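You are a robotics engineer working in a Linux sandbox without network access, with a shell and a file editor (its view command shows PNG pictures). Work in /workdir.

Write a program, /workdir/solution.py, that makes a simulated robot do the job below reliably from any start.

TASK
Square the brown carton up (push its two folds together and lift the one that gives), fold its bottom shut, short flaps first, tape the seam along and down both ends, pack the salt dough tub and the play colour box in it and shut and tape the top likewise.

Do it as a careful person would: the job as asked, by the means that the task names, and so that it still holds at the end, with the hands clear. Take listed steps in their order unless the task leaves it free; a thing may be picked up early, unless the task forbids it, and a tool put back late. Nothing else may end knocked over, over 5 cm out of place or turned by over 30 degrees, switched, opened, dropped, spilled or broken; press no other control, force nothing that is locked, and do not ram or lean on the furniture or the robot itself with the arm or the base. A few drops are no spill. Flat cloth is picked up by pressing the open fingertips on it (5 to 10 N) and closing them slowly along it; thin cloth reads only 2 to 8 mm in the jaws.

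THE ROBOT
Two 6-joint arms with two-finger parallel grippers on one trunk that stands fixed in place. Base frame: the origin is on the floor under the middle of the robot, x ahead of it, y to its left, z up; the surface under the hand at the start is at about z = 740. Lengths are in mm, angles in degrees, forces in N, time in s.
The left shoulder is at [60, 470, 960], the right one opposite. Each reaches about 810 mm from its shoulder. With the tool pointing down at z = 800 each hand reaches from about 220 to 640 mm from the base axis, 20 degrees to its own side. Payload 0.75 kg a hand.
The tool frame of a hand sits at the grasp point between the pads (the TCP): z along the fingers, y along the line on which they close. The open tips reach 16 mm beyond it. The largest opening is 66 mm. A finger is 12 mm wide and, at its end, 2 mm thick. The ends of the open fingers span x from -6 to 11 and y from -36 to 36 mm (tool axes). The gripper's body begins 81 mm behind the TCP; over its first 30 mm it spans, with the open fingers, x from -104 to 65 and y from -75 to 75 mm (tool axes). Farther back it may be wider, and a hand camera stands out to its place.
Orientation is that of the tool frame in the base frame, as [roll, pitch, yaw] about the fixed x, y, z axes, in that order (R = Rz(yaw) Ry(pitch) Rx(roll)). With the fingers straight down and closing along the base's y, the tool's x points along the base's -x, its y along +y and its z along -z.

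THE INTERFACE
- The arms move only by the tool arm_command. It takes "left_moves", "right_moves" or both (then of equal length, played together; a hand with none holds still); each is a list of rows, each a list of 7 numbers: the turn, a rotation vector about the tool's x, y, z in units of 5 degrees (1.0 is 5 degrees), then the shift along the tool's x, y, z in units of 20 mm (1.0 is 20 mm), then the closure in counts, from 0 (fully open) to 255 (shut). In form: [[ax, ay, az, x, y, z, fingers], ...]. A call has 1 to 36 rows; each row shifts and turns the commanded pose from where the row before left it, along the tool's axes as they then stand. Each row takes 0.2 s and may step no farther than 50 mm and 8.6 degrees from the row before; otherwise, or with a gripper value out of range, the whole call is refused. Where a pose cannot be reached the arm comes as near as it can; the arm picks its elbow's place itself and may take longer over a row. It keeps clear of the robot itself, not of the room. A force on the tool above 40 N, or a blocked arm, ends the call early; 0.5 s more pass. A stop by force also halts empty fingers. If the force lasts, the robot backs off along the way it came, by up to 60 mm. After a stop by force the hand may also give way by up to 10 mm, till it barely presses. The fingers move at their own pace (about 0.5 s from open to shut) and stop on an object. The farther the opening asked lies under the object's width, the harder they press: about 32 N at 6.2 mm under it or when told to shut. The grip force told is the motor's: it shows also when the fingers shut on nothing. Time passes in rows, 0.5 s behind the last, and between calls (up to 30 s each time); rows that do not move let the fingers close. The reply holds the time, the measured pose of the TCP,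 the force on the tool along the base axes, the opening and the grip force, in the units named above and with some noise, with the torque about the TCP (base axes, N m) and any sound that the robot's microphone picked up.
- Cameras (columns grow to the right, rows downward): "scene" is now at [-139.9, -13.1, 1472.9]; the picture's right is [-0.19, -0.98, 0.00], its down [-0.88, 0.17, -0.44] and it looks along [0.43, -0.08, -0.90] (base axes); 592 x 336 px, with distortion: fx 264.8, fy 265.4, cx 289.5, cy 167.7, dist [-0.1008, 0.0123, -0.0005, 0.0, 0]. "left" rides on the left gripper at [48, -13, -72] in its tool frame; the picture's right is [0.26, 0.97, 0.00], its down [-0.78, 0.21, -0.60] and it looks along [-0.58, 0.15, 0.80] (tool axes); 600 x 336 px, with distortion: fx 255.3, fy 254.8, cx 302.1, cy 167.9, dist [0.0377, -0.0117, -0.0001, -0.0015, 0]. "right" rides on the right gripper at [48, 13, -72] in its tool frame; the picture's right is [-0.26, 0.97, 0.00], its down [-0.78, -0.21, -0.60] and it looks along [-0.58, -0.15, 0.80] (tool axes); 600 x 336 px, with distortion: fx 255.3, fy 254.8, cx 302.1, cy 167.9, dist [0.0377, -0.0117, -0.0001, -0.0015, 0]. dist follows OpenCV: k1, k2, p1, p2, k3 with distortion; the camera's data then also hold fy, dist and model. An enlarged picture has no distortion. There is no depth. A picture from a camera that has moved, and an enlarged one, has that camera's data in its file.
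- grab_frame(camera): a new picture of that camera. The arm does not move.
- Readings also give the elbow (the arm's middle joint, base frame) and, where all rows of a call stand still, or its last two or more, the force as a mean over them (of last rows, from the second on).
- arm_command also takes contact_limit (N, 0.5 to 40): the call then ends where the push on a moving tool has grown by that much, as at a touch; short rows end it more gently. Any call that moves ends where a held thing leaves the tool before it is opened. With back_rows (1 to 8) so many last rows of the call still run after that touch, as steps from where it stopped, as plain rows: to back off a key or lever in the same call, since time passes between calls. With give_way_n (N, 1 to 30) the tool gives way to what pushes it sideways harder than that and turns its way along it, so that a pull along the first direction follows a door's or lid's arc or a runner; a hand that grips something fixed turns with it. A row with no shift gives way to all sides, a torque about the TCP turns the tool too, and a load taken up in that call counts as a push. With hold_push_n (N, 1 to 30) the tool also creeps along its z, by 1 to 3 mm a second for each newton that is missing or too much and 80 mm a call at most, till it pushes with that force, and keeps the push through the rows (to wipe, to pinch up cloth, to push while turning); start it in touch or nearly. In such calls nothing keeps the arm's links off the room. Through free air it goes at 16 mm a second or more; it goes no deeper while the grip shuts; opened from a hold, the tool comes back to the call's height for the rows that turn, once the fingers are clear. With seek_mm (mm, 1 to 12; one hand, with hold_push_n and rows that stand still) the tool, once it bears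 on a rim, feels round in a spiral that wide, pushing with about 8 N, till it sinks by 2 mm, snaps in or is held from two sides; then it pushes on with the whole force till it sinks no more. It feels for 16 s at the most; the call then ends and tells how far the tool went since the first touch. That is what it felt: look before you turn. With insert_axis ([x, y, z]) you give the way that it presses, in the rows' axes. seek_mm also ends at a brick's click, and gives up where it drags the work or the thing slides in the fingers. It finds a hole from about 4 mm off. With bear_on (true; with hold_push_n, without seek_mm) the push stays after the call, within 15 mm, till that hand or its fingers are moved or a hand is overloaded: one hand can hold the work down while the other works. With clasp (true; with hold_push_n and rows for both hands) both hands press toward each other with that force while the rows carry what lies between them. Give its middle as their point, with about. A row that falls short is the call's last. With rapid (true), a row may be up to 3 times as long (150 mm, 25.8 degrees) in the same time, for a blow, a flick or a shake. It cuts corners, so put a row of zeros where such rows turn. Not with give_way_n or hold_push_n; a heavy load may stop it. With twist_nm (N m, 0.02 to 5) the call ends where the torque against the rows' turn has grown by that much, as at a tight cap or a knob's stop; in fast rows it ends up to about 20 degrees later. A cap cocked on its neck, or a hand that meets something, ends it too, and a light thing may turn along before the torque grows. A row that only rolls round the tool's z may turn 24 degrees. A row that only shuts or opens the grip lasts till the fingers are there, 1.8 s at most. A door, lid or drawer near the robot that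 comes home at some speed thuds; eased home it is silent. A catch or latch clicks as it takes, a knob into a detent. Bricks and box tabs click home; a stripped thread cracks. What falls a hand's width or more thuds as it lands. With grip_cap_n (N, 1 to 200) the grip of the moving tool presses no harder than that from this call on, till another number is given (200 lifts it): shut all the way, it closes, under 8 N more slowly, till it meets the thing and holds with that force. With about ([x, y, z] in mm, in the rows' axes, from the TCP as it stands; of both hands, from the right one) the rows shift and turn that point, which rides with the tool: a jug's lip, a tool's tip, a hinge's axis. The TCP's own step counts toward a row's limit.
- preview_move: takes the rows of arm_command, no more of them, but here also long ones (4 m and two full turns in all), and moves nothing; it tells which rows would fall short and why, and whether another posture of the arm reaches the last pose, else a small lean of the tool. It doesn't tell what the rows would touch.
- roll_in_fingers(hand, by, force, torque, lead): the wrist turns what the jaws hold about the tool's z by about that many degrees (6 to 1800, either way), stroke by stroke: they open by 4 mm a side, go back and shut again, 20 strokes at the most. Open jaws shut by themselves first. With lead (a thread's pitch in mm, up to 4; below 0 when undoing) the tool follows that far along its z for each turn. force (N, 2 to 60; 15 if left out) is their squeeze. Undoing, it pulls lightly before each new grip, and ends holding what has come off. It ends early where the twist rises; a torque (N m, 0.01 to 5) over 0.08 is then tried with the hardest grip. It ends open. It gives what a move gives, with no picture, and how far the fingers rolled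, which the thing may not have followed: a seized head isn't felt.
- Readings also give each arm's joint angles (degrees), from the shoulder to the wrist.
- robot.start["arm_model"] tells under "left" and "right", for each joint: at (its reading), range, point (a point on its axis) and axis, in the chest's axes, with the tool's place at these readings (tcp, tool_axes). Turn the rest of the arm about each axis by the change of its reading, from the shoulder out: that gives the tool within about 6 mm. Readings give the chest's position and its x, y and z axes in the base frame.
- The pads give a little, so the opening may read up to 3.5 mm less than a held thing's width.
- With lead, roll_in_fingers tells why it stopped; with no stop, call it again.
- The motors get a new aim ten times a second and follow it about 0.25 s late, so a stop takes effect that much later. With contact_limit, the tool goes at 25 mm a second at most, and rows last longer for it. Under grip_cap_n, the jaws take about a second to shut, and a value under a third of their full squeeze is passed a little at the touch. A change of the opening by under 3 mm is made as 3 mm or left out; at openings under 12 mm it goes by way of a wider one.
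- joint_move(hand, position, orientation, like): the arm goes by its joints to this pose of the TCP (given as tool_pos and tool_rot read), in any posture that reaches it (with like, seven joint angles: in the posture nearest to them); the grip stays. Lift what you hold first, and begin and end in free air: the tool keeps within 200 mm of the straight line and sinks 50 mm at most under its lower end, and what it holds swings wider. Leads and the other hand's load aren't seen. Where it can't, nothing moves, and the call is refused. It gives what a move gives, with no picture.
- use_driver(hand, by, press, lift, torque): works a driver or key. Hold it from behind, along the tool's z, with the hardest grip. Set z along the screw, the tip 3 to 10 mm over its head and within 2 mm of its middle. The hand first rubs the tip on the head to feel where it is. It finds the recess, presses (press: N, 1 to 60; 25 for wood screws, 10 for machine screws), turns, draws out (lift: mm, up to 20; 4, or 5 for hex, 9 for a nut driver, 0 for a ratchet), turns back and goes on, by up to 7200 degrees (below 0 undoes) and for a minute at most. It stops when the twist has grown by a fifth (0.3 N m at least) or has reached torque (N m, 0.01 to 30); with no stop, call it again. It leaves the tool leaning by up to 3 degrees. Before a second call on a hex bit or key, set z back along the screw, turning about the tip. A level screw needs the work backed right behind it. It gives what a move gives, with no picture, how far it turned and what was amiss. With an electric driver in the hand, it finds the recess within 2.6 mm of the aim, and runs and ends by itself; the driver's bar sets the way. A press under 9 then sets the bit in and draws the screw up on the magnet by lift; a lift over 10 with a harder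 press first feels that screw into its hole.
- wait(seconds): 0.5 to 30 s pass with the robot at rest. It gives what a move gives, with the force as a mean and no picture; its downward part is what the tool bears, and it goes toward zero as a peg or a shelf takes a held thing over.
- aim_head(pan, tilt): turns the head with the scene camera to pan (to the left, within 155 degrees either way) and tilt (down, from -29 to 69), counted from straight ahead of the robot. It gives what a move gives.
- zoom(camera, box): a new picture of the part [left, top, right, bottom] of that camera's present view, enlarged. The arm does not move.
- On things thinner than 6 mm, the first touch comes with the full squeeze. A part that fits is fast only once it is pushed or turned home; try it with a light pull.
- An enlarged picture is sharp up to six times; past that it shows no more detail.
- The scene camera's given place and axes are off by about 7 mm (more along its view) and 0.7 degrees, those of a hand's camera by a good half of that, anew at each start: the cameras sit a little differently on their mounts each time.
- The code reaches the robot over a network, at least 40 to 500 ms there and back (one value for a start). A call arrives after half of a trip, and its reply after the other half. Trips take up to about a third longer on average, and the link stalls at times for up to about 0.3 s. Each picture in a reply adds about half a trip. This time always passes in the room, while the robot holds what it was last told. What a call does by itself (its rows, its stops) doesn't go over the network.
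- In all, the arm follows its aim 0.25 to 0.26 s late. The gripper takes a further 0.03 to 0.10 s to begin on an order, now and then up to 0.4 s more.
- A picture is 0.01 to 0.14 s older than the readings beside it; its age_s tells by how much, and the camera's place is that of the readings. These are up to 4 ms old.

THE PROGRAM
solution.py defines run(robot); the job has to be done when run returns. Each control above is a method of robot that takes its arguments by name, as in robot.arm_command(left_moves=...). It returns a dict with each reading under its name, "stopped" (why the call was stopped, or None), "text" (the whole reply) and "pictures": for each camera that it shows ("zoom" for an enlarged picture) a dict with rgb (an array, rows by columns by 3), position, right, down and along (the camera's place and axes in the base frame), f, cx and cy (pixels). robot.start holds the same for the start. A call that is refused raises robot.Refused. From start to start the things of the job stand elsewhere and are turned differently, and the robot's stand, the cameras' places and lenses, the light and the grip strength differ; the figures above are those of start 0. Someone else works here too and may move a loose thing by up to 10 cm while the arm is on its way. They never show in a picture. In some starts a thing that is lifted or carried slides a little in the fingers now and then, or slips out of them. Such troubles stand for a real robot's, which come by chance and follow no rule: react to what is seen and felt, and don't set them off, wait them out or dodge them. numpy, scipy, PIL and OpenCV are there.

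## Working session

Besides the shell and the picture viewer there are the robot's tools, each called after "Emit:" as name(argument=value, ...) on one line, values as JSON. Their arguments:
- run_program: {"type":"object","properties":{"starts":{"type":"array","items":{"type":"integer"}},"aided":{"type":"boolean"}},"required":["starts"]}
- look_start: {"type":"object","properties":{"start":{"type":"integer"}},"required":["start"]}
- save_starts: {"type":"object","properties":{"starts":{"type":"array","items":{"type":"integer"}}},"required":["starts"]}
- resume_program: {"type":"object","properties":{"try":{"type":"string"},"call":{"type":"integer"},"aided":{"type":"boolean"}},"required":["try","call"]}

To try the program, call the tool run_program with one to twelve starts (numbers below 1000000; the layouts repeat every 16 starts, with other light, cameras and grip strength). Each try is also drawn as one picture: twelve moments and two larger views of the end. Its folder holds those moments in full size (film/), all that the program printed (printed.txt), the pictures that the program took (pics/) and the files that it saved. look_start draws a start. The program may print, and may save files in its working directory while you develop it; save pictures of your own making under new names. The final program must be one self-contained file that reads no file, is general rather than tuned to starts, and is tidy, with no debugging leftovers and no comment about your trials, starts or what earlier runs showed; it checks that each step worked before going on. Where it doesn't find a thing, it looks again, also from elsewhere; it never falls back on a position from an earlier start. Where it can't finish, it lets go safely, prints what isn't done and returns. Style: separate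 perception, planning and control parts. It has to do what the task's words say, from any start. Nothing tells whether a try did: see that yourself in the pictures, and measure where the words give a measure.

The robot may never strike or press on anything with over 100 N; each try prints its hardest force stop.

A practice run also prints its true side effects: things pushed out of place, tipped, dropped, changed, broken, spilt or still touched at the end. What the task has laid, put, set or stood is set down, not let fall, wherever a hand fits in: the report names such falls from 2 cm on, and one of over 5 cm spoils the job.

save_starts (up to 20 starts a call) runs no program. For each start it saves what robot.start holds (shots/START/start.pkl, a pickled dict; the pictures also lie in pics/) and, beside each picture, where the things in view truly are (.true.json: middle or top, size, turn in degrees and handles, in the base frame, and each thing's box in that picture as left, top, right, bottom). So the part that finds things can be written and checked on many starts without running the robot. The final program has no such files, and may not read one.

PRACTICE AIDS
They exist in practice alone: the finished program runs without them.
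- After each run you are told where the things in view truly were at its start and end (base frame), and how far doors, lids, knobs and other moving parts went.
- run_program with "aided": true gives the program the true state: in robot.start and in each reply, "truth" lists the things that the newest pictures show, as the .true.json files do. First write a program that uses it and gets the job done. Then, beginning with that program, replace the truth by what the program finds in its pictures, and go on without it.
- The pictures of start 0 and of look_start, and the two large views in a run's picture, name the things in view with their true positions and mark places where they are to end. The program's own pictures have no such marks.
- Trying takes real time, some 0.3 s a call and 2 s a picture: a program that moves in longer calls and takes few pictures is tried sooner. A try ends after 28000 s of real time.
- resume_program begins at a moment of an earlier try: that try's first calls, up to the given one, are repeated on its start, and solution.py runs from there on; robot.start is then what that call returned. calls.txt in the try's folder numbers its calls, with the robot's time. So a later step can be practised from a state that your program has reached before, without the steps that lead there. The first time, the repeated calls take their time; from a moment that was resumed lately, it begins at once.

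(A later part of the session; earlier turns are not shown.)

```bash
cd /workdir; sed -n 1,400p src/h_job.py
```

```text
# ======================================================================== the job

GRIP_FORCE = 20
WIDTHS = {TUB: (46, 60), BOX: (37, 51), GUN: (16, 28), FLAT_CARTON: (0.8, 9)}


class Job:
    """The steps of the job, each with its check."""

    def __init__(self, robot):
        self.rig = Rig(robot)
        self.left, self.right = self.rig.left, self.rig.right
        self.eyes = Eyes(self.rig)
        self.places, self.carton, self.floor = {}, None, {self.left: 0.0, self.right: 0.0}
        self.taken, self.gun_home, self.hold = {}, None, None

    def persist(self, attempt, tries, trouble):
        """Repeat an attempt till it tells that its aim is reached. Where a move is stopped, the hands back off first."""
        stopped = False
        for count in range(tries):
            try:
                if stopped:
                    self.back_off(self.left, self.right)
                    stopped = False
                if attempt(count):
                    return
            except Stopped:
                stopped = True
        raise Failed(trouble)

    def back_off(self, *arms):
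        """Put back whatever these hands hold, and take them to rest."""
        ways = {arm: -Z if arm.push[2] < -7 else arm.aim.R[:, 2] for arm in arms}
        for arm in arms:
            thing, grip = self.taken.get(arm, (None, None))
            if thing is GUN and self.holds(arm, GUN):
                self.return_gun()
                continue
            arm.push = np.zeros(3)
            if thing in (TUB, BOX) and self.holds(arm, thing):
                lift = max(arm.aim.p[2] + 40, TABLE + LID + RIM + 60) - grip.p[2]
                self.rig.move({arm: arm.aim + (grip.p[2] + lift - arm.aim.p[2]) * Z}, step=15)
                self.rig.travel({arm: grip + lift * Z}, step=20)
                self.set_down(arm, grip)
            elif thing is FLAT_CARTON:
                self.rig.touch(arm, 15)
            if thing is not None:
                self.let_go(arm, min(66, arm.opening + 14))
        self.rig.move({arm: arm.aim - 30 * ways[arm] for arm in arms}, step=15)
        self.rest(*arms)

    def give_up(self):
        """Let go of everything safely, as far as that can be done."""
        for _ in range(3):
            try:
                return self.back_off(self.left, self.right)
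            except (Failed, self.rig.robot.Refused):
                continue

    # ---- getting to know the room

    def calibrate(self):
        """Take pictures from many sides, to learn where the hands and the cameras truly are."""
        rig, eyes = self.rig, self.eyes
        for arm in (self.left, self.right):
            rig.swing(arm, posture(arm.hand, ASIDE))
        rig.call('aim_head', pan=0, tilt=52)
        shots = [eyes.shot('scene', (x, y, x + 210, y + 119)) for x, y in ((190, 60), (190, 140), (60, 80), (320, 90))]
        for shift in (0, 6):
            for arm in (self.left, self.right):
                for q in VIEWPOINTS:
                    rig.swing(arm, posture(arm.hand, q - vec(shift, shift, 0, 0, 0, 0)))
                    shots.append(eyes.shot(arm.hand))
                rig.swing(arm, posture(arm.hand, ASIDE))
            if eyes.calibrate(shots):
                return rig.set_zeros(eyes.calibration)
        raise Failed('the cameras show too little to place the hands by')

    def survey(self):
        for thing in (FLAT_CARTON, GUN, TUB, BOX):
            self.find(thing)
        self.map = self.eyes.table_map(self.places)
        self.eyes.note_backdrop(self.map)
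        self.stations = Stations(self.room(*self.places), self.places[GUN])
        for arm in (self.left, self.right):
            self.rig.swing(arm, REST[arm.hand])

    def room(self, *without, carton=None):
        places = {thing: place for thing, place in self.places.items() if thing not in without}
        return Room(self.map, places, carton or self.carton)

    def find(self, thing):
        """Find a thing on the table: from the head, and failing that from the hands."""
        place = self.eyes.find(thing, near=self.places.get(thing))
        for arm, q in product((self.left, self.right), VIEWPOINTS[[4, 5]]):
            if place is None and arm not in self.taken and not arm.push.any():
                back = arm.aim
                self.rig.grip(arm, OPEN)
                self.rig.swing(arm, posture(arm.hand, q))
                place = self.eyes.find(thing, arm.hand) or self.eyes.find(thing)
                self.rig.swing(arm, back)
        if place is None:
            raise Failed(f'the {thing.name} is not to be seen')
        self.places[thing] = place
        return place

    def rest(self, *arms):
        """Raise these hands and take them out of the head's sight of the work."""
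        for arm in arms:
            arm.push, arm.trim = np.zeros(3), np.zeros(6)
        self.rig.move({arm: arm.aim + max(0, (930 if self.carton else 900) - arm.aim(TIP)[2]) * Z for arm in arms})
        self.rig.travel({arm: REST[arm.hand] for arm in arms})
        for arm in arms:
            self.rig.resync(arm)

    # ---- taking and setting down the tub and the box

    def pick(self, arm, thing, bite):
        """Grip the tub or the box where it stands. Gives the grip's tilt."""
        rig, place = self.rig, self.places[thing]
        arm.closure = OPEN
        for _ in range(4):
            ease, tilt, grip = best_grip(self.room(thing, FLAT_CARTON), arm.hand, thing, place, bite)
            if ease < 0:
                raise Stopped(f'the {thing.name} stands out of reach')
            rig.travel({arm: grip + HOVER + 30 * grip.R[:, 0]})
            seen = self.eyes.find(thing, arm.hand, place) or self.find(thing)
            moved, place = np.linalg.norm(seen.p - place.p), seen
            self.places[thing] = place
            if moved < 15:
                break
        grip = min((pose for _, pose in grips(thing, place, bite.at_tilt(tilt))), key=lambda pose: np.linalg.norm(pose.R - grip.R))
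        rig.move({arm: [grip + HOVER, grip + 45 * Z]})
        rig.move({arm: grip}, step=5, contact_limit=20)
        rig.settle(arm)
        self.taken[arm] = thing, grip
        rig.grip(arm, SHUT, grip_cap_n=GRIP_FORCE)
        self.check_hold(arm, thing)
        return tilt

    def holds(self, arm, thing):
        return WIDTHS[thing][0] < arm.opening < WIDTHS[thing][1]

    def check_hold(self, arm, thing):
        if not self.holds(arm, thing):
            raise Stopped(f'the {thing.name} is not in the hand')

    def let_go(self, arm, opening=66):
        arm.push, arm.load = np.zeros(3), Load()
        self.rig.grip(arm, closure(opening), grip_cap_n=200)
        self.taken.pop(arm, None)

    def set_down(self, arm, pose):
        """Lower what the hand holds till it stands."""
        self.rig.move({arm: pose + 14 * Z}, step=15)
        self.rig.settle(arm)
        self.rig.touch(arm, 22)

    def packing_ease(self, thing, place):
        room = self.room(thing, FLAT_CARTON, carton=self.carton or self.stations.packing)
        return best_grip(room, 'left', thing, place, PACKING[thing])[0]

    def park(self, thing):
        """Stand the tub or the box where the left hand can take it for packing, and where it is not in the way till then."""
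        def attempt(count):
            place, room, bite, slack = self.find(thing), self.room(thing, FLAT_CARTON), PARKING[thing], 5 * count
            out_of_the_way = self.carton is not None or parking_margin(room, self.stations, thing, place) > 2 - slack
            if out_of_the_way and self.packing_ease(thing, place) > (max(0, 5 - slack) if self.carton is None else 0):
                return True
            arm = self.left if best_grip(room, 'left', thing, place, bite)[0] > 0 else self.right
            tilt = self.pick(arm, thing, bite)
            place, room = self.places[thing], self.room(thing)
            options = ((spot, best_grip(room, arm.hand, thing, spot, bite.at_tilt(tilt)))
                       for spot in spots(room, self.stations, thing, place, midway=arm is self.right)
                       if arm is self.right or self.packing_ease(thing, spot) > 10)
            spot, (_, _, grip) = next((option for option in options if option[1][0] > 5), (place, (0, 0, arm.aim)))
            lift = carrying_height(self.room(thing, FLAT_CARTON), thing, place, spot) * Z
            self.rig.move({arm: arm.aim + lift}, step=15)
            self.rig.travel({arm: grip + lift}, step=20)
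            self.set_down(arm, grip)
            self.places[thing] = spot
            self.let_go(arm)
            self.rest(arm)
        self.persist(attempt, 7, f'the {thing.name} cannot be moved out of the way')

    def make_room(self):
        self.park(TUB)
        self.park(BOX)

    # ---- squaring the carton up

    def slide_carton(self):
        """Slide the flat carton, under the fingertips, to where both hands can work on it."""
        rig, goal = self.rig, self.stations.squaring

        def attempt(_):
            place = self.find(FLAT_CARTON)
            if np.linalg.norm(place.p - goal.p) < 18 and abs(wrap(heading(place))) < 5:
                return True
            room = self.room(FLAT_CARTON)
            route = sliding_route(room, place, goal)
            grips = {rig.arms[hand]: grip for hand, grip in sliding_grips(room, [place] + route).items()}
            for arm in grips:
                arm.closure = OPEN
            rig.travel({arm: place * grip + 120 * Z for arm, grip in grips.items()})
            rig.move({arm: place * grip + 15 * Z for arm, grip in grips.items()})
            if all(rig.touch(arm, 30) for arm in grips):
                grips = {arm: grip + (arm.aim.p - (place * grip).p) * Z for arm, grip in grips.items()}
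                for pose in route:
                    for arm, grip in grips.items():
                        way = (pose * grip).p - arm.aim.p
                        arm.push = (way / max(np.linalg.norm(way), 5) * 4.5 - 11 * Z) / len(grips)
                    rig.move({arm: pose * grip for arm, grip in grips.items()}, step=8, spin=2, ease=False)
            self.rest(*grips)
        self.persist(attempt, 7, 'the flat carton cannot be slid into reach of both hands')

    def lift_fold(self, place, angle, height):
        """Push the carton's two folds together and lift the right one. Gives the carton's place once its walls stand."""
        rig, left, right = self.rig, self.left, self.right
        left.closure, right.closure = SHUT, OPEN
        floor = {left: 0.0, right: 0.0}
        prop = lambda y, rise=0.0, angle=0.0: fold_prop(place, y, floor[left] + rise, angle)
        lifter = lambda angle, out=0.0, rise=0.0: fold_lifter(place, angle, height, out, floor[right] + rise)
        rig.travel({left: prop(125, 170), right: lifter(angle, 14, 170 - raised(angle)[2])})
        rig.move({left: prop(115, 22), right: lifter(angle, 14, 14)})
        for arm, point in [(left, TIP), (right, OUTER)][:2 if angle < 9 else 1]:
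            rig.touch(arm, 40)
            floor[arm] = self.floor[arm] = arm.point(point)[2] - TABLE
        left.push = -3 * Z
        rig.move({left: [prop(115), prop(106)], right: [lifter(angle, 14), lifter(angle, 7)]}, step=8)
        rig.settle(right, within=0.7)
        rig.move({left: prop(LENGTH / 2), right: lifter(angle)}, step=8)

        def squeeze(angle, force):
            way = unit(LENGTH * Y - raised(angle)) * force
            left.push, right.push = place.R @ vec(0, -way[1], -3), place.R @ (way - np.interp(angle, (20, 45), (0, 1.5)) * Z)
            rig.move({left: [prop(LENGTH / 2, angle=angle)] * 2, right: [lifter(angle)] * 2}, step=8, spin=3)
            span = lambda one, other: np.linalg.norm(one(TIP) - other(OUTER))
            return span(left.pose, right.pose) - span(left.aim, right.aim)

        squeeze(angle, 3)
        first, path = squeeze(angle, 6), [angle]
        place = place + place.R @ Y * (place.inverse()(left.point())[1] - LENGTH / 2 - 1)
        for step, force in (stage for stage in SQUEEZE if stage[0] > angle):
            path.append(step)
            if not -16 < squeeze(step, force) < first + (5.5 if step <= 30 else 20):
                break
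        else:
            return place
        for step in sorted(set(path[:-1]), reverse=True):
            squeeze(step, 4)
        left.push, right.push = np.zeros(3), np.zeros(3)
        rig.move({left: left.aim + place.R @ vec(0, 8, 16), right: right.aim - place.R @ Y * 15}, step=6)
        rig.move({left: left.aim + place.R @ vec(0, 70, 150), right: right.aim + 120 * Z})
        return None

    def overbend(self, place, angle, furthest):
        """Lean the walls far past upright by a fingertip on top, so that they spring back to square."""
        rig, left, right = self.rig, self.left, self.right
        propped, right.closure = left.push.any(), OPEN
        top = lambda angle, rise: top_presser(place, angle, rise)
        if not propped:
            rig.travel({right: top(angle, 60)})
            rig.move({right: top(angle, 12)})
        right.push = place.R @ vec(0, 2, -4)
        rig.move({right: top(angle, -2)}, step=4, spin=2)
        rise = right.point(INNER)[2] - top(angle, 0)(INNER)[2]
        right.push = place.R @ vec(0, 2, -8)
        rig.move({right: [top(angle, rise)] * 2})
        if propped:
            left.push = np.zeros(3)
            rig.move({left: left.aim + place.R @ vec(0, 35, 8), right: top(97, rise)}, step=6, spin=2)
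            rig.move({left: left.aim + place.R @ vec(0, 110, 190)})
        for step in np.linspace(97, furthest, 6):
            right.push = place.R @ vec(0, np.interp(step, (90, 120), (2.5, 0)), -np.interp(step, (100, 140), (8, 4)))
            rig.move({right: top(step, rise)}, step=8, spin=3)
        rig.call('wait', seconds=6)
        right.push = np.zeros(3)
        rig.move({right: [top(step, rise + 0.15 * (furthest - step)) for step in np.linspace(furthest, 100, 4)[1:]]
                  + [top(95, 35)]}, step=10, spin=4)

    def square_up(self):
        heights, furthest = (6, 5, 7.5, 4, 6.5, 8.5, 3, 6, 5, 7), 141

        def attempt(count):
            nonlocal furthest
            place, angle = self.eyes.tube(self.places[FLAT_CARTON])
            if place is None or angle < 9:
                self.slide_carton()
                place, angle = self.places[FLAT_CARTON], 2
            self.places[FLAT_CARTON] = place
            if abs(angle - 90) < 6:
                return True
            if angle < 76:
                place, angle = self.lift_fold(place, angle, heights[count] if angle < 9 else -2), 87
            else:
                furthest += 0.8 * (90 - angle)
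            if place is not None:
                self.overbend(place, angle, furthest)
            self.rest(self.left, self.right)
        self.persist(attempt, len(heights), 'the carton does not stay square')

    def raise_carton(self, place, goal):
        """Take the lying carton by its upper bottom flap and stand it on its head."""
        rig, arm = self.rig, self.right
        level = as_standing(place) * flap_pinch()
        grip = level.turned(place.R @ Y * 18, level(TIP))
        arm.closure = OPEN
        rig.swing(arm, grip - 60 * grip.R[:, 2] + 90 * Z)
        rig.move({arm: grip - 50 * grip.R[:, 2]})
        rig.settle(arm)
        rig.move({arm: grip}, step=10)
        self.taken[arm] = FLAT_CARTON, grip
        rig.grip(arm, SHUT)
        self.check_hold(arm, FLAT_CARTON)
        rig.move({arm: [pose * flap_pinch() for pose in raising_route(place, goal)]}, step=12, spin=4)
        rig.settle(arm)
        rig.move({arm: goal * flap_pinch()}, step=4)
        self.let_go(arm, 27)
        rig.move({arm: arm.aim + 55 * Z})
        self.rest(arm)

    def stand_up(self):
        goal = self.stations.taping + RIM * Z

        def attempt(count):
            if count:
                self.carton = self.eyes.carton(goal, OPEN_END, OPEN_END)
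                if self.carton is not None:
                    return True
                self.square_up()
            self.raise_carton(self.places[FLAT_CARTON], goal)
        self.persist(attempt, 5, 'the carton does not stand up')
        del self.places[FLAT_CARTON]

    # ---- folding the flaps

    def felt(self, arm):
        """The carton's place, at the height at which this hand has felt the table."""
        return self.carton + self.floor[arm] * Z

    def drag(self, arm, side, goal):
        """Pinch the open carton's short flap at its +x or -x end, and draw the carton by it to a goal."""
        rig, start = self.rig, self.felt(arm)
        arm.closure = OPEN
        rig.travel({arm: short_flap_pinch(start, side, 0, 105)})
        rig.move({arm: short_flap_pinch(start, side, 0, 40)}, step=12)
        rig.settle(arm)
        self.taken[arm] = FLAT_CARTON, arm.aim
        rig.grip(arm, SHUT)
        self.check_hold(arm, FLAT_CARTON)
        self.carton = upright(*goal.p[:2], heading(goal), self.carton.p[2])
        rig.move({arm: [short_flap_pinch(place, side, 0, 42) for place in between([start, self.felt(arm)], 30, 9)]}, step=8, spin=2.5)

    def leave_flap(self, arm, side, angle):
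        self.let_go(arm, 40)
        clear = short_flap_pinch(self.felt(arm), side, angle, 90)
        self.rig.move({arm: [clear, clear + 30 * Z]})

    def crease_short_flaps(self, lower):
        """Pinch each short flap and bend it part way in: so it is easy to fold, and keeps the open tube from shearing."""
        rig, arm = self.rig, self.right
        goal = self.stations.taping * upright(0, 0, -5 * (lower == OPEN_END))
        for side in (-1, 1):
            pinch = lambda angle: short_flap_pinch(self.felt(arm), side, angle, 40)
            self.drag(arm, side, goal)
            arm.push = -8 * Z
            rig.move({arm: [pinch(angle) for angle in (0, 15, 30, 45)]}, step=8, spin=4)
            rig.call('wait', seconds=5)
            rig.move({arm: pinch(CREASED_END[0])}, step=8, spin=4)
            rig.press(arm, np.zeros(3))
            self.leave_flap(arm, side, CREASED_END[0])
        self.rest(arm)

    def fold_short_flaps(self):
        """Fold both short flaps in: the far one till it stays, while the left hand goes on holding the near one."""
        rig, left, right, carton = self.rig, self.left, self.right, self.carton

        def near(angle, reach, force=0.0):
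            point, way = short_flap(1, angle, reach, -WIDTH / 2)
            left.push = carton.R @ way * force
            return at(self.felt(left)(point - 2 * way), leaning(carton, np.interp(angle, (0, 60), (35, 30)), 0, -Y))

        def far(angle, reach, force=0.0, across=-36, tilt=None, lean=0):
            point, way = short_flap(-1, angle, reach, across)
            right.push = carton.R @ way * force
            tilt = np.interp(angle, (0, 90), (40, 25)) if tilt is None else tilt
            return at(self.felt(right)(point), leaning(carton, -tilt, lean, X))

        left.closure, right.closure = OPEN, SHUT
        rig.travel({left: near(-35, 45) + 60 * Z, right: far(-35, 45) + 60 * Z})
        rig.move({left: near(-25, 45), right: far(-25, 45)})
        rig.settle(left, right)
        for angle, reach in ((0, 45), (20, 44), (40, 42), (60, 39), (80, 36), (93, 34)):
            force = SHORT_CREASE / reach * np.clip(0.2 + (angle - CREASED_END[0]) / 20, 0, 1)
            rig.move({left: near(angle, reach, force), right: far(angle, reach, force)}, step=8)
        for angle, across, tilt, lean in ((115, -26, 15, 4), (135, -18, 7, 8), (152, -15, 3, 10)):
            rig.move({right: far(angle, 38, SHORT_CREASE / 38, across, tilt, lean)}, step=5, spin=4)
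```

```bash
cd /workdir; sed -n 401,800p src/h_job.py
```

```text
        rig.call('wait', seconds=6)
        rig.move({left: near(93, 34, 4), right: far(120, 38, 2, -15, 7, 8)}, step=8)
        rig.move({right: [far(75, 38, 0, -15, 7, 8), far(75, 38, 0, -15, 7, 8) + 90 * Z]})
        rig.settle(left)

    def fold_long_flaps(self):
        """Fold the long flaps over the short ones, and leave the open left hand holding both."""
        rig, left, right, carton = self.rig, self.left, self.right, self.carton

        def shut_finger(angle, reach, force=0.0):
            point, way = long_flap(1, angle, reach, 32)
            right.push = carton.R @ way * force
            return at(self.felt(right)(point), leaning(carton, -28, np.interp(angle, (0, 60), (15, 27)), Y))

        def outer_finger(angle, reach, force=0.0):
            left.push = carton.R @ long_flap(-1, angle, reach, 0)[1] * force
            return flap_holder(self.felt(left), angle, reach)

        for opening in (51, 36):
            left.closure = closure(opening)
            rig.move({left: [left.aim + carton.R @ Y * 7] * 2})
        rig.travel({right: shut_finger(-25, 58) + 60 * Z})
        rig.move({right: shut_finger(-20, 58)})
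        rig.settle(right)
        holding = left.push
        for angle, reach in ((0, 58), (15, 58), (30, 56), (45, 54), (60, 51), (75, 48), (90, 46)):
            goal = shut_finger(angle, reach, LONG_CREASE / reach * min(1, 0.15 + angle / 20))
            left.push = holding - right.push * (1, 1, 0)
            rig.move({right: goal, left: left.aim}, step=8)
            if np.linalg.norm(right.point() - goal(TIP)) > 16:
                raise Stopped('a long flap has jammed')
        rig.press(right, -15 * Z)
        left.push = np.zeros(3)
        rig.grip(left, closure(50))
        left.closure = OPEN
        rig.move({left: [left.aim + 40 * Z, outer_finger(-10, 54)]}, step=12)
        for angle, reach in ((0, 54), (15, 53), (30, 51), (45, 46), (60, 40), (75, 33), (90, 28)):
            goal = outer_finger(angle, reach, LONG_CREASE / max(reach, 40) * min(1, 0.15 + angle / 20))
            right.push = -15 * Z - left.push * (1, 1, 0)
            rig.move({left: goal, right: right.aim}, step=8)
        rig.press(left, -14 * Z)
        right.push = np.zeros(3)
        rig.move({right: right.aim + carton.R @ vec(-10, 20, 40)})
        rig.press(left, -20 * Z)
        self.rest(right)

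    def flaps_held(self):
        return abs(self.felt(self.left).inverse()(self.left.point())[2] - LID - 2) < 9

    def hold_flaps(self, lower):
        """Press the half risen long flaps shut again, from above, with the open left hand."""
        rig, left = self.rig, self.left
        self.carton = self.eyes.carton(self.carton, SHUT_END, lower) or self.carton
        left.closure, pose = OPEN, flap_holder(self.felt(left), 90, 37)
        rig.travel({left: pose + 90 * Z})
        rig.settle(left)
        for rise, force in ((35, 3), (15, 8), (0, 14), (0, 20)):
            left.push = -force * Z
            rig.move({left: pose + rise * Z}, step=6)
        if not self.flaps_held():
            raise Stopped('the flaps do not shut')

    def fold_flaps(self, lower):
        def attempt(count):
            if count:
                self.back_off(self.left, self.right)
            else:
                self.crease_short_flaps(lower)
            self.see_carton(CREASED_END, lower)
            self.fold_short_flaps()
            self.fold_long_flaps()
            return self.flaps_held()
        self.persist(attempt, 4, 'the flaps do not shut')

    # ---- taping

    def grip_gun(self):
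        """Shut the right hand on the lying gun's handle. Gives where the gun lay."""
        rig, arm, place = self.rig, self.right, self.find(GUN)
        for _ in range(3):
            arm.closure, aimed = closure(50), place
            rig.travel({arm: gun_grip(aimed, arm.zero) + HOVER})
            place = self.eyes.find(GUN, 'right', aimed) or self.eyes.find(GUN, near=aimed) or aimed
            if close_to(place, aimed, 15, 8):
                place = aimed
                break
        self.places[GUN], grip = place, gun_grip(place, arm.zero)
        rig.move({arm: grip + 30 * Z})
        rig.move({arm: grip}, step=8)
        rig.settle(arm)
        self.taken[arm] = GUN, grip
        rig.grip(arm, SHUT, grip_cap_n=200)
        self.check_hold(arm, GUN)
        return place

    def take_gun(self):
        """Grip the gun's handle, let the gun swing down about it on its toe, and bring it upright."""
        rig, arm = self.rig, self.right
        place = self.grip_gun()
        self.gun_home, self.hold, grip = self.gun_home or place, None, self.taken[arm][1]
        rig.grip(arm, SHUT, grip_cap_n=12)
        arm.load = Load(0.6 * GUN_WEIGHT)
        rig.move({arm: [gun_raised(grip, angle) for angle in np.linspace(0, GUN_HANG, 6)[1:]]}, step=15)
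        rig.settle(arm)
        rig.grip(arm, SHUT, grip_cap_n=200)
        self.show_gun()

    def show_gun(self):
        """Bring the gun before the head, and see how it hangs in the fingers."""
        rig, arm, shown = self.rig, self.right, gun_shown(self.carton)
        high = lambda pose: pose + (self.carton.p[2] + 280 - pose(TIP)[2]) * Z
        arm.push, arm.trim, arm.load = np.zeros(3), np.zeros(6), Load(GUN_WEIGHT)
        if self.hold is None:
            rig.move({arm: [arm.aim + 20 * Z, at(GUN_TURNING, arm.aim.R)]}, step=15)
            rig.move({arm: gun_turning(arm.aim, shown)}, spin=8)
            self.hold = gun_hold(GUN_HANG + 4)
        elif np.linalg.norm(arm.aim.p - shown.p) > 30:
            rig.move({arm: [high(arm.aim), high(shown + vec(-40, 90, 0)), shown]}, step=20, spin=5)
        self.check_hold(arm, GUN)
        self.hold = self.eyes.gun_hold(arm.pose, self.hold) or self.hold
        arm.load = Load(GUN_WEIGHT, self.hold.inverse()(GUN_CENTRE), self.hold.inverse()(ROLLER))

    def return_gun(self):
        """Set the gun on its toe where it belongs, and let it down on its side."""
        rig, arm = self.rig, self.right
        self.show_gun()
        grip, hold = gun_grip(self.gun_home, arm.zero), self.hold
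        hang = np.degrees(np.arctan2(hold.R[0, 2], -hold.R[2, 2]))
        lowered = lambda angle: gun_raised(grip, angle, hold(TIP))
        rig.move({arm: gun_turning(arm.aim, at(GUN_TURNING, grip.R))}, spin=8)
        rig.move({arm: [lowered(hang) + 30 * Z, lowered(hang - 2)]}, step=12)
        arm.load = Load(0.6 * GUN_WEIGHT)
        rig.move({arm: lowered(hang - 6)}, step=8, grip_cap_n=12)
        rig.move({arm: [lowered(angle) for angle in np.linspace(hang - 6, 4, 5)[1:]]}, step=12)
        arm.load = Load()
        rig.move({arm: lowered(0)}, step=4)
        self.let_go(arm, 50)
        self.rest(arm)

    def tidy_gun(self):
        """Put the gun back, and see that it lies where it belongs."""
        def attempt(count):
            if self.right not in self.taken:
                if close_to(self.find(GUN), self.gun_home, 18 + 5 * count, 9 + 3 * count):
                    return True
                self.take_gun()
            self.return_gun()
        self.persist(attempt, 6, 'the tape gun is not back in its place')
        self.gun_home = None

    def roll(self, along, height, lean, forward=0.0, down=0.0, step=6):
        """Take the gun's roller to a place at the seam, pressing forward and down. Gives where it seems to be."""
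        left, right, carton = self.left, self.right, self.felt(self.right)
        right.push = carton.R @ vec(forward, 0, -down)
        paths = {right: taping_gun(carton, along, height, lean) * self.hold}
        if left.push.any():
            left.push, paths[left] = carton.R @ vec(-0.6 * forward, 0, left.push[2]), left.aim
        self.rig.move(paths, step=step, spin=4)
        return (carton.inverse() * right.pose * self.hold.inverse())(ROLLER)

    def catch_tape(self):
        """Press the tape's end on the far wall and roll it up toward the edge.

        Gives where the wall seems to be under a light and under a firm push, which the gun yields to."""
        rig, roll = self.rig, self.roll
        for lean, force in ((-18, 7), (-24, 8), (-18, 10)):
            roll(-WALL - 15, -5, lean, step=10)
            rig.settle(self.right)
            light = roll(-WALL, -5, lean, 4)[0]
            firm = min(roll(light, -2, lean, force)[0], -WALL + 8)
            rig.heard = ''
            firm = roll(firm, 30, -18, force)[0]
            if 'rip' in rig.heard.split('snap')[-1]:
                rig.heard = ''
                return light, firm
            roll(-WALL - 15, 30, -18)
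        raise Stopped('the tape does not catch on the wall')

    def tape_far_edge(self, light, firm):
        """Roll the tape up the far wall and over its edge. Gives the height at which the roller seems to run on top."""
        roll, onto = self.roll, light + 30
        edge = next((height for height in range(41, 80, 4) if roll(firm - 2, height, -18, 6)[0] > firm + 4), 80)
        roll(light + 4, edge + 10, -12, 3)
        for height in range(edge + 12, 100, 5):
            if roll(onto, height, -4, 1)[0] > onto - 9:
                break
        top = roll(onto, max(edge - 2, LID + 4), 2, 0.5, 4)[2]
        top = roll(onto, top, 8, 1, 12)[2]
        if not LID - 9 < top < LID + 28:
            raise Stopped('the roller does not get on top')
        return top

    def roll_on_top(self, along, top, lean, force):
        """Roll on along the seam. Gives the height at which the roller seems to run; None once it is over the near edge."""
        reached, aside, height = self.roll(along, top, lean, 2 if lean < 20 else 1, force)
        if reached > 95 and height < top - 5:
            return None
        if abs(aside) > 22 or abs(height - top) > 14:
            raise Stopped('the roller has left the seam')
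        return height if lean < 30 else top

    def make_way(self):
        """Take the left hand off the seam, and hold the carton down beside it."""
        rig, left, carton = self.rig, self.left, self.carton
        holder, left.push = side_holder(self.felt(left)), np.zeros(3)
        rig.move({left: left.aim + carton.R @ vec(20, -10, 45)})
        left.closure = SHUT
        rig.move({left: [holder + carton.R @ vec(35, -30, 40), holder + 12 * Z]})
        rig.settle(left)
        for force in (8, 22):
            left.push = -force * Z
            rig.move({left: holder}, step=5)

    def tape_seam(self, wall, top):
        """Roll the tape along the seam and round the near edge. Gives the height at which the roller seemed to run."""
        for along in (-55, -30):
            top = self.roll_on_top(along, top, 8, 12)
        self.make_way()
        for way, lean, force in ((122, 8, 12), (162, 14, 13), (193, 26, 13), (191, 44, 9), (191, 58, 8),
                                 (201, 58, 9), (210, 58, 9), (219, 58, 8), (228, 58, 7)):
            height = self.roll_on_top(wall + way, top, lean, force)
            if height is None:
                break
            top = height
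        return top

    def tape_near_end(self, top):
        """Roll the tape down the near wall from just under its edge. True if the tape has not torn till there.

        The gun swings down in the fingers as it is pressed on this wall, so the hand rises meanwhile."""
        roll = self.roll
        for landing in (top - 14, top - 20, top - 26):
            roll(WALL + 4, landing, 60)
            self.rig.settle(self.right)
            wall = roll(WALL - 2, landing + 2, 60, -3)[0]
            for rise in (8, 12):
                wall = roll(wall - 2, landing + rise, 60, -6)[0]
            if wall > WALL - 30:
                break
            roll(WALL + 4, top, 60)
        else:
            raise Stopped('the roller does not get on the near wall')
        roll(wall, top - 30, 60, -6)
        whole = 'snap' not in self.rig.heard
        roll(wall, top - 50, 60, -6)
        return whole

    def lay_tape(self):
        """Roll the tape up the far end, along the seam and down the near end, and cut it. True if it went on in one piece."""
        rig, left = self.rig, self.left
        self.roll(-190, 70, 0, step=15)
        light, firm = self.catch_tape()
        whole = self.tape_near_end(self.tape_seam(light, self.tape_far_edge(light, firm)))
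        for along, height, lean in ((WALL + 8, 10, 58), (150, 25, 48), (160, 90, 30)):
            self.roll(along, height, lean)
        left.push = np.zeros(3)
        rig.move({left: [left.aim + 25 * Z, left.aim + self.carton.R @ vec(40, -130, 80)]})
        self.rest(left)
        return whole

    def tape(self, lower):
        """Tape the shut flaps, and again if the tape has torn or does not show along the seam and down the end."""
        def attempt(_):
            if not self.left.push.any():
                self.hold_flaps(lower)
            self.carton = self.eyes.shut_carton(self.carton, lower)
            self.take_gun()
            whole = self.lay_tape()
            self.return_gun()
            self.carton = self.eyes.shut_carton(self.carton, lower)
            return whole and self.eyes.taped(self.carton)
        self.persist(attempt, 6, 'the tape does not hold')
        self.tidy_gun()

    # ---- moving the carton between both hands

    def clasp(self, clasp, share=0.0, out=0.0, rise=0.0, drift=None, **options):
        """Take both hands to their places in a clasp, pressing toward each other with a share of its force."""
        paths = {}
        for arm, side in ((self.left, 1), (self.right, -1)):
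            arm.push = -side * share * clasp.force * clasp.middle.R[:, 0]
            paths[arm] = clasp.pose(arm.hand, out) + (self.floor[arm] + rise) * Z + (drift[arm] if drift else 0)
        self.rig.move(paths, **options)

    def spread(self, clasp):
        """How much farther apart than they are aimed the clasping hands stand."""
        left, right = (arm.point() - arm.aim(TIP) for arm in (self.left, self.right))
        return (left - right) @ clasp.middle.R[:, 0]

    def carry(self, route):
        """Take the carton along a route of clasps, making up for how the arms trail; stop if it gets away."""
        arms, clasp = (self.left, self.right), route[0]
        self.left.closure = self.right.closure = closure(clasp.opening)
        self.rig.travel({arm: clasp.pose(arm.hand, 35) + 120 * Z for arm in arms})
        self.clasp(clasp, out=25, rise=20)
        self.clasp(clasp, out=15)
        self.rig.settle(*arms)
        for share in (0.2, 0.6, 1):
            self.clasp(clasp, share, step=4)
        drift = {arm: np.zeros(3) for arm in arms}
        for clasp in route[1:] if abs(self.spread(clasp)) < 14 else ():
            self.clasp(clasp, 1, drift=drift, step=10, spin=5, ease=False)
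            if self.spread(clasp) < -16:
                break
            apart = clasp.middle.R[:, 0] * self.spread(clasp) / 2
            for arm, side in zip(arms, (1, -1)):
                drift[arm] = 0.4 * drift[arm] - 0.6 * (arm.point() - arm.aim(TIP) - side * apart)
        self.clasp(clasp, 0.3, drift=drift)
        self.clasp(clasp, out=18, rise=5, drift=drift, step=5)
        self.clasp(clasp, out=35, rise=TABLE + 210 - clasp.middle.p[2])
        self.rest(*arms)

    def see_carton(self, upper, lower, *elsewhere):
        """Find the standing carton again, where it was or at other places where it may be."""
        for place in (*elsewhere, self.carton):
            seen = self.eyes.carton(place, upper, lower)
            if seen is not None:
                self.carton = seen
                return seen
        raise Failed('the carton is not to be seen standing')

    def bring(self, station, upper, lower, leeway=0.0):
        """Bring the standing carton to a station: by a flap if its top is open, else between both hands."""
        def attempt(count):
            carton, slack = self.see_carton(upper, lower, *[station][:count]), leeway + min(12 + 6 * count, 30)
            if close_to(carton, station, slack, slack / 2):
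                return True
            if upper == SHUT_END:
                return self.carry(shifting_route(carton, station))
            hand, side = dragging_hand(carton, station)
            arm = self.rig.arms[hand]
            self.drag(arm, side, station)
            self.rig.settle(arm, within=3)
            self.leave_flap(arm, side, 0)
            self.rest(arm)
        self.persist(attempt, 6, 'the carton does not come along')

    def flip(self):
        """Turn the carton over between both hands."""
        station, height = flipping_place(Room(self.map, self.places), self.stations.packing)

        def attempt(count):
            if count and not self.eyes.taped(self.see_carton(SHUT_END, OPEN_END), ends=False):
                return self.see_carton(OPEN_END, SHUT_END)
            self.bring(station, SHUT_END, OPEN_END)
            self.carry(flipping_route(self.carton, height))
        self.persist(attempt, 5, 'the carton does not turn over')

    # ---- packing

    def stow(self, thing):
        """Set the tub or the box on the carton's floor."""
        rig, arm, over_rim = self.rig, self.left, (LID + RIM + 15) * Z
        self.pick(arm, thing, PACKING[thing])
        rig.move({arm: [arm.aim + 15 * Z, arm.aim + over_rim]}, step=15)
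        self.see_carton(OPEN_END, SHUT_END)
        pose = stowing(self.felt(arm), thing)
        rig.travel({arm: pose + over_rim}, step=20)
        rig.move({arm: pose + 75 * Z}, step=15)
        rig.settle(arm)
        self.set_down(arm, pose)
        self.let_go(arm, min(66, arm.opening + 13))
        rig.move({arm: [arm.aim + 30 * Z, arm.aim + over_rim - 30 * Z]}, step=12)
        arm.closure = OPEN
        self.rest(arm)

    def pack(self, thing):
        def attempt(count):
            if count and self.eyes.inside(thing, self.see_carton(OPEN_END, SHUT_END)):
                return True
            self.bring(self.stations.packing, OPEN_END, SHUT_END, 12)
            self.park(thing)
            self.stow(thing)
        self.persist(attempt, 6, f'the {thing.name} does not get into the carton')
        del self.places[thing]

    def steps(self):
        return [('look round', self.calibrate), ('find the things', self.survey), ('make room', self.make_room),
                ('slide the carton into reach', self.slide_carton), ('square the carton up', self.square_up),
                ('stand it on its head', self.stand_up), ('fold its bottom shut', lambda: self.fold_flaps(OPEN_END)),
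                ('tape its bottom', lambda: self.tape(OPEN_END)), ('turn it over', self.flip),
                ('pack the tub', lambda: self.pack(TUB)), ('pack the box', lambda: self.pack(BOX)),
                ('bring it back', lambda: self.bring(self.stations.taping, OPEN_END, SHUT_END, 12)),
                ('fold its top shut', lambda: self.fold_flaps(SHUT_END)), ('tape its top', lambda: self.tape(SHUT_END))]
```

```bash
cd /workdir; cat dev/b.sh dev/l.sh dev/x_full.py dev/hooks.py dev/ckmap.py dev/ed.py; python3 dev/lay.py 2>/dev/null | head -40
```

```text
#!/bin/bash
# build the debugging version: b.sh ["run-prefixes" ck|- -] [until]; an experiment(job) or extra hooks may be given in $X (a file)
cd /workdir; st=""; if [ -n "$1" ] && [ "$1" != - ]; then for p in $1; do for d in runs/$p*; do [ -f $d/ck_$2.txt ] || continue; read n s < $d/ck_$2.txt; st="$st $s"; echo -n "$(basename $d):$n  "; done; done; echo; fi
{ cat src/a_base.py src/d_things.py src/c_calibration.py src/e_sight.py $(ls src/f_*.py 2>/dev/null) src/g_plan.py src/b_control.py src/h_job.py dev/dbg2.py dev/hooks.py $X; echo "STATE='$st'.split()"; echo "UNTIL=${3:-None}"; } > solution.py; python3 -m pyflakes solution.py 2>/dev/null | grep -v "unable to detect\|redefinition\|imported but"; python3 -m py_compile solution.py
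#!/bin/bash
# logs of the last call's runs; l.sh [grep-v pattern]
cd /workdir; n=$(ls runs|tail -1|cut -c1-3); for d in runs/${n}_*; do echo "# $d"; grep -v -E "${1:-^zzz}" $d/log.txt | cut -c1-170 | tail -${N:-150}; done
def brief():
    b=truebox(); return (str(b[1].round().astype(int)) if b else '')+' '+' '.join(''.join(w[0] for w in n.split()[2:])+'=%.0f'%t['now'] for n,t in sorted(TRUTH.items()) if 'now' in t and 'carton' in n and abs(t['now'])>2.5 and abs(t['now']-90)>3)+' t%d'%TRUTH['brown carton']['tilt']
def carton(tag=''):
    if tag and 'brown carton' in TRUTH: log('   T',tag,brief())
def wrap_m(cls,name,after=None,before=None):
    f=getattr(cls,name)
    def g(self,*a,**k):
        before and before(self,*a,**k)
        r=f(self,*a,**k); after and after(self,r,*a,**k); return r
    setattr(cls,name,g)
def _zoomed(name,after):
    f=getattr(Eyes,name)
    def g(self,*a,**k):
        z=self.zoom; got=[]
        self.zoom=lambda *aa:(got.append(z(*aa)),got[-1])[1]
        try: r=f(self,*a,**k)
        finally: del self.zoom
        keep(name,got[0].rgb[:,:,::-1]); _pk.dump(_pack((got[0],self.tints,a,dict(TRUTH),r),set()),open(f"{D['calls']:04d}_{name}.pkl",'wb')); after(r,*a,**k); return r
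    setattr(Eyes,name,g)
_zoomed('taped',lambda r,*a,**k:(log('  ',D['calls'],'taped',r),carton('taped')))
def _in(r,thing,c):
    t=TRUTH.get(thing.name); log('  ',D['calls'],'inside',r,t and (true_box().inverse()(t['centre']),t['tilt']))
_zoomed('inside',_in)
wrap_m(Job,'back_off',before=lambda self,*a:(log('  ',D['calls'],'BACK OFF',repr(D.get('why'))[:110]),keep('backoff',self.eyes.view('scene').rgb[:,:,::-1]),carton('back')))
def _stop_init(self,*a): Exception.__init__(self,*a); D['why']=(_where(),a)
Stopped.__init__=_stop_init
wrap_m(Job,'fold_short_flaps',after=lambda self,r,*a:(self.rig.call('wait',seconds=.5),carton('short')))
wrap_m(Job,'fold_long_flaps',after=lambda self,r:log('   held z',self.felt(self.left).inverse()(self.left.point())))
wrap_m(Job,'survey',after=lambda self,r:log('stations',*[s.p[:2] for s in (self.stations.squaring,self.stations.taping,self.stations.packing)],'edge',self.map.edge))
_wr=within_reach
def within_reach(h,p):
    r=_wr(h,p); d=np.linalg.norm(r.p-p.p)
    if d>3 and D.get('wr')!=_where(): D['wr']=_where(); log('   REACH',h,_where(),round(d))
    return r
def _sq(self,r,place,angle,height):
    log('  ',D['calls'],'lift_fold',round(angle),height,'->','up' if r else 'NO')
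wrap_m(Job,'lift_fold',after=_sq)
def _lt(self,r):
    log('  ',D['calls'],'lay_tape',r,D.pop('snaps',[]))
wrap_m(Job,'lay_tape',after=_lt)
_r3=Job.roll
def _roll3(self,*a,**k):
    r=_r3(self,*a,**k)
    if 'snap' in self.rig.reply['text']: D.setdefault('snaps',[]).append(tuple(int(v) for v in a[:2]))
    return r
Job.roll=_roll3

_fit=Eyes.fit
def _fit2(self,shape,starts,steps,*a,**k):
    z=self.zoom; got=[]
    self.zoom=lambda *aa:(got.append(z(*aa)),got[-1])[1]
    try: r=_fit(self,shape,starts,steps,*a,**k)
    finally: del self.zoom
    name=_sys._getframe(1).f_code.co_name
    _pk.dump(_pack((got[0],self.tints,self.backdrop,dict(TRUTH),r),set()),open(f"{D['calls']:04d}_{name}.pkl",'wb'))
    keep(name,draw(got[0],[] if r is None else shape(*r))); log(f"   {D['calls']} fit {name}",r,truebox()); carton()
    return r
Eyes.fit=_fit2
def truebox():
    if 'brown carton' not in TRUTH: return ''
    t=TRUTH['brown carton']
    if t['tilt']<45: return 'true',vec(*t['centre'][:2],wrap(t['yaw']+90,180))
    B=true_box(); return 'true',vec(*B.p,heading(B))
def true_box():
    T=lambda n:np.array(TRUTH['brown carton '+n]['centre'] if n else TRUTH['brown carton']['centre'])
    yaw=TRUTH['brown carton']['yaw']; a=vec(cosd(yaw),sind(yaw),0); a*=np.sign(a[1])
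    b=np.cross(Z,a); f=T('')
    ins=np.array([t['centre'] for n,t in TRUTH.items() if n.endswith(' wall')]).mean(0); side=np.sign((ins-f)@b)
    return Pose(f+side*b*71.75,np.column_stack([a,b,Z]))
TRACE=set(); FRAME=[None]
_play=Rig.play
def _play2(self,moments,**k):
    r=_play(self,moments,**k); w=_where()
    if w and w.split(':')[0] in TRACE:
        F=FRAME[0] or Pose(); s=f"{D['calls']} :{w.split(':')[1]}"
        for a in moments[0]: s+=f" {a.hand[0].upper()}{F.inverse()(a.point()).round().astype(int)} e{(F.R.T@(a.point()-a.aim(TIP))).round().astype(int)} F{(F.R.T@a.force).round().astype(int)}"
        if 'truth' in self.reply: s+=' '+brief()
        log(' '.join(s.split()).replace('[ ','['))
    return r
Rig.play=_play2
def brief():
    b=truebox(); return (str(b[1].round().astype(int)) if b else '')+' '+' '.join(''.join(w[0] for w in n.split()[2:])+'=%.0f'%t['now'] for n,t in sorted(TRUTH.items()) if 'now' in t and 'carton' in n and abs(t['now'])>2.5 and 'back wall' not in n and 'right wall' not in n)+(' tilt%d'%TRUTH['brown carton']['tilt'] if TRUTH['brown carton']['tilt'] not in(0,90) else '')
def true_gun(arm):
    g=TRUTH['red tape gun']; c=np.array(g['centre']); h=np.array(g['handles'][0])
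    best=None
    for s in (1,-1):
        y=arm.pose.R[:,1]*s; x=unit(c-h); x=unit(x-y*(x@y)); R0=np.column_stack([x,y,np.cross(x,y)])
        def res(w):
            R=turn(w)@R0
            return np.r_[R@vec(-93,-18,0)-(h-c),np.degrees(np.arccos(np.clip(R[2,2],-1,1)))-g['tilt'],(R[:,1]-y)*3]
        r=least_squares(res,np.zeros(3)+.01)
        if best is None or r.cost<best[0]: best=(r.cost,turn(r.x)@R0)
    return Pose(c,best[1])
def holdstr(H):
    z=H.R[:,2]; return f"tip{H(TIP).round()} beta {np.degrees(np.arctan2(z[0],-z[2])):.0f} play {np.degrees(np.arcsin(H.R[0,1])):.0f} twist {np.degrees(np.arcsin(H.R[2,1])):.0f}"
def gunlog(tag=''):
    arm=D['job'].right; G=true_gun(arm); log('   G',tag,holdstr(G.inverse()*arm.pose),'op',arm.opening,'q',arm.q.round()); return G
def dump(name,v):
    _pk.dump(_pack((v,D['job'].eyes.tints,D['job'].right.pose,dict(TRUTH),None),set()),open(f"{D['calls']:04d}_{name}.pkl",'wb'))
def _hg(r,view,table,tool,hold):
    keep('held',draw(view,placed(tool*(r or hold).inverse(),GUN_RED+GUN_ROLL+GUN_TAPE))); log('   held',r and holdstr(r))
    if 'red tape gun' in TRUTH: gunlog('true')
wrap_fn('held_gun',_hg)
ROLLPICS=[None]
_roll=Job.roll
def _roll2(self,a,z,l,fa=0,fd=0,**k):
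    r=_roll(self,a,z,l,fa,fd,**k); R=self.right; F=self.felt(R); heard='heard' in self.rig.reply['text'] and self.rig.reply['text'].split('heard')[1][2:6]
    if ROLLPICS[0] is not None:
        s=f"{D['calls']} aim{vec(a,z,l,fa,fd).round()} est{F.inverse()((R.pose*self.hold.inverse())(ROLLER)).round()} F{(F.R.T@R.force).round()[::2]} M{-F.R[:,1]@self.rig.readings['right_wrist_torque']:.2f}/{F.R[:,1]@R.load.wrench(R.pose.R,R.push)[1]:.2f} dq{(R.measured_joints()-R.q_aim)[3:].round().astype(int)} {heard or ''}"
        lvl=ROLLPICS[0](a,z,l)
        if lvl:
            if lvl>1: v=self.eyes.zoom([block(F(min(max(a,-70),70),0,50)-60,F(min(max(a,-70),70),0,50)+60)],0); keep('r',v.rgb[:,:,::-1])
            if not any(t['name']=='red tape gun' for t in self.rig.reply.get('truth',[])): v=self.eyes.view('scene')
            if 'red tape gun' in TRUTH:
                G=true_gun(R); B=true_box(); s+=f" | true{B.inverse()(G(ROLLER)).round()} lean {np.degrees(np.arcsin(-G.R[:,0]@B.R[:,0])):.0f} side {np.degrees(np.arcsin(-G.R[:,0]@B.R[:,1])):.0f} box{(F.inverse()*B).p.round()} {heading(B):.0f} b{holdstr(G.inverse()*R.pose).split('beta')[1][1:4]}"
        log(' '.join(s.split()).replace('[ ','[').replace('.]',']').replace('. ',' '))
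    return r
Job.roll=_roll2
exec(open('/workdir/dev/off3.py').read())
import base64,zlib
def loadck(f):
    n,s=open(f).read().split(); p,i,c,T=pickle.loads(zlib.decompress(base64.b64decode(s))); return _unpack(p,{}),T
if __name__=='__main__':
  out=[]
  for d in sys.argv[1:]:
    j,T=loadck(d+'/ck_2.txt'); M=j.map
    m=np.dstack([(1-M.taken)*200]*3).astype(np.uint8); m[((M.back_line-100)/4).astype(int).clip(0,174),np.arange(350)]=(0,0,255)
    for n,t in T.items():
        if 'centre' in t and 'carton' not in n: u=M.cells(np.array(t['centre'])); m[u[0]-1:u[0]+1,u[1]-1:u[1]+1]=(0,255,0)
    out.append(cv2.resize(m[::-1,::-1],None,fx=2,fy=2,interpolation=0))
  while len(out)%2: out.append(out[0]*0)
  cv2.imwrite('/workdir/view/m.png',np.vstack([np.hstack(out[i:i+2]) for i in range(0,len(out),2)]))
def sub(f,a,b,n=1):
    f='/workdir/'+f; s=open(f).read(); assert s.count(a)>=1,(f,a); open(f,'w').write(s.replace(a,b) if n==0 else s.replace(a,b,n))
def between(f,a,b,new):
    """replace from the first a up to (not including) the next b"""
    f='/workdir/'+f; s=open(f).read(); i=s.index(a); j=len(s) if b is None else s.index(b,i+len(a)); open(f,'w').write(s[:i]+new+s[j:])
 0 C ( 472,  -96,  -92) tub ( 300,   72,  142) box ( 466,  128, -179) gun ( 436, -430,    5) leaf        -           die(328,350) cap(423,350) piston(528,345)
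 1 C ( 351, -128, -100) tub ( 336,   49,  167) box ( 486,  142,  160) gun        -           leaf ( 599, -149,  -92) cap(373,300) die(278,300) piston(478,295)
 2 C        -           tub ( 374,  152, -129) box ( 578,  174,   20) gun        -           leaf        -           dish(378,740) pin(493,745) block(493,745) lever(506,825) stand(536,615) die(388,490)
 3 C        -           tub ( 433,   96,  100) box ( 479,  200,   19) gun        -           leaf        -           pin(443,695) block(443,695) dish(328,690) lever(456,775) stand(485,565) die(338,440)
 4 C ( 405,   51,  -97) tub ( 414,  315,  116) box ( 372,  217,   -7) gun        -           leaf ( 625,  -40, -101) cap(373,450) die(278,450) piston(478,445)
 5 C ( 506, -174,  -85) tub ( 336,   -3,  124) box ( 523,  153,  -84) gun ( 487, -513,   -3) leaf        -           die(328,300) cap(423,300) piston(528,295)
 6 C ( 364,   16,  -81) tub ( 613,  196,   31) box ( 430,  217,   10) gun        -           leaf        -           die(378,350) cap(473,350) die(388,440) piston(578,345)
 7 C        -           tub ( 358,  201,  104) box ( 471,  241,  -55) gun ( 527, -363,   17) leaf ( 729,   11,  -78) die(378,450)
 8 C ( 482,  -61,  -67) tub ( 392,  213,  165) box ( 493,  262,   35) gun ( 517, -432,   -4) leaf        -           die(378,350) cap(473,350) die(388,440)
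 9 C        -           tub ( 347,  111,  157) box ( 456,   36, -143) gun        -           leaf ( 645, -233,  -90) cap(373,250) die(278,250) piston(478,245) knob(383,340) die(288,340)
10 C ( 365,  -69, -111) tub ( 327,  167,  158) box ( 461,  174,   99) gun        -           leaf        -           piston(478,395) cap(373,400) die(278,400) barrel(488,485)
11 C ( 403, -195,  -90) tub ( 414,   79,   88) box ( 519,  -40, -175) gun ( 442, -571,   10) leaf        -           die(328,250) cap(423,250) piston(528,245)
12 C ( 403,    5,  -90) tub ( 442,  196,   13) box ( 466,  296,  -91) gun ( 442, -371,   10) leaf        -           cap(423,450) piston(528,445) die(328,450)
13 C        -           tub ( 321,   33,  117) box ( 523,   30,   80) gun        -           leaf        -           pin(443,645) block(443,645) dish(328,640) lever(456,725) stand(486,515)
14 C        -           tub ( 338,   45, -177) box ( 340,  219,  -21) gun ( 469, -436,   -1) leaf        -           die(328,350) cap(423,350) piston(528,345) die(338,440)
15 C        -           tub ( 492,   74,  126) box ( 373,  150, -126) gun ( 473, -427,   20) leaf        -           die(378,350) cap(473,350) piston(578,345) die(388,440)
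```

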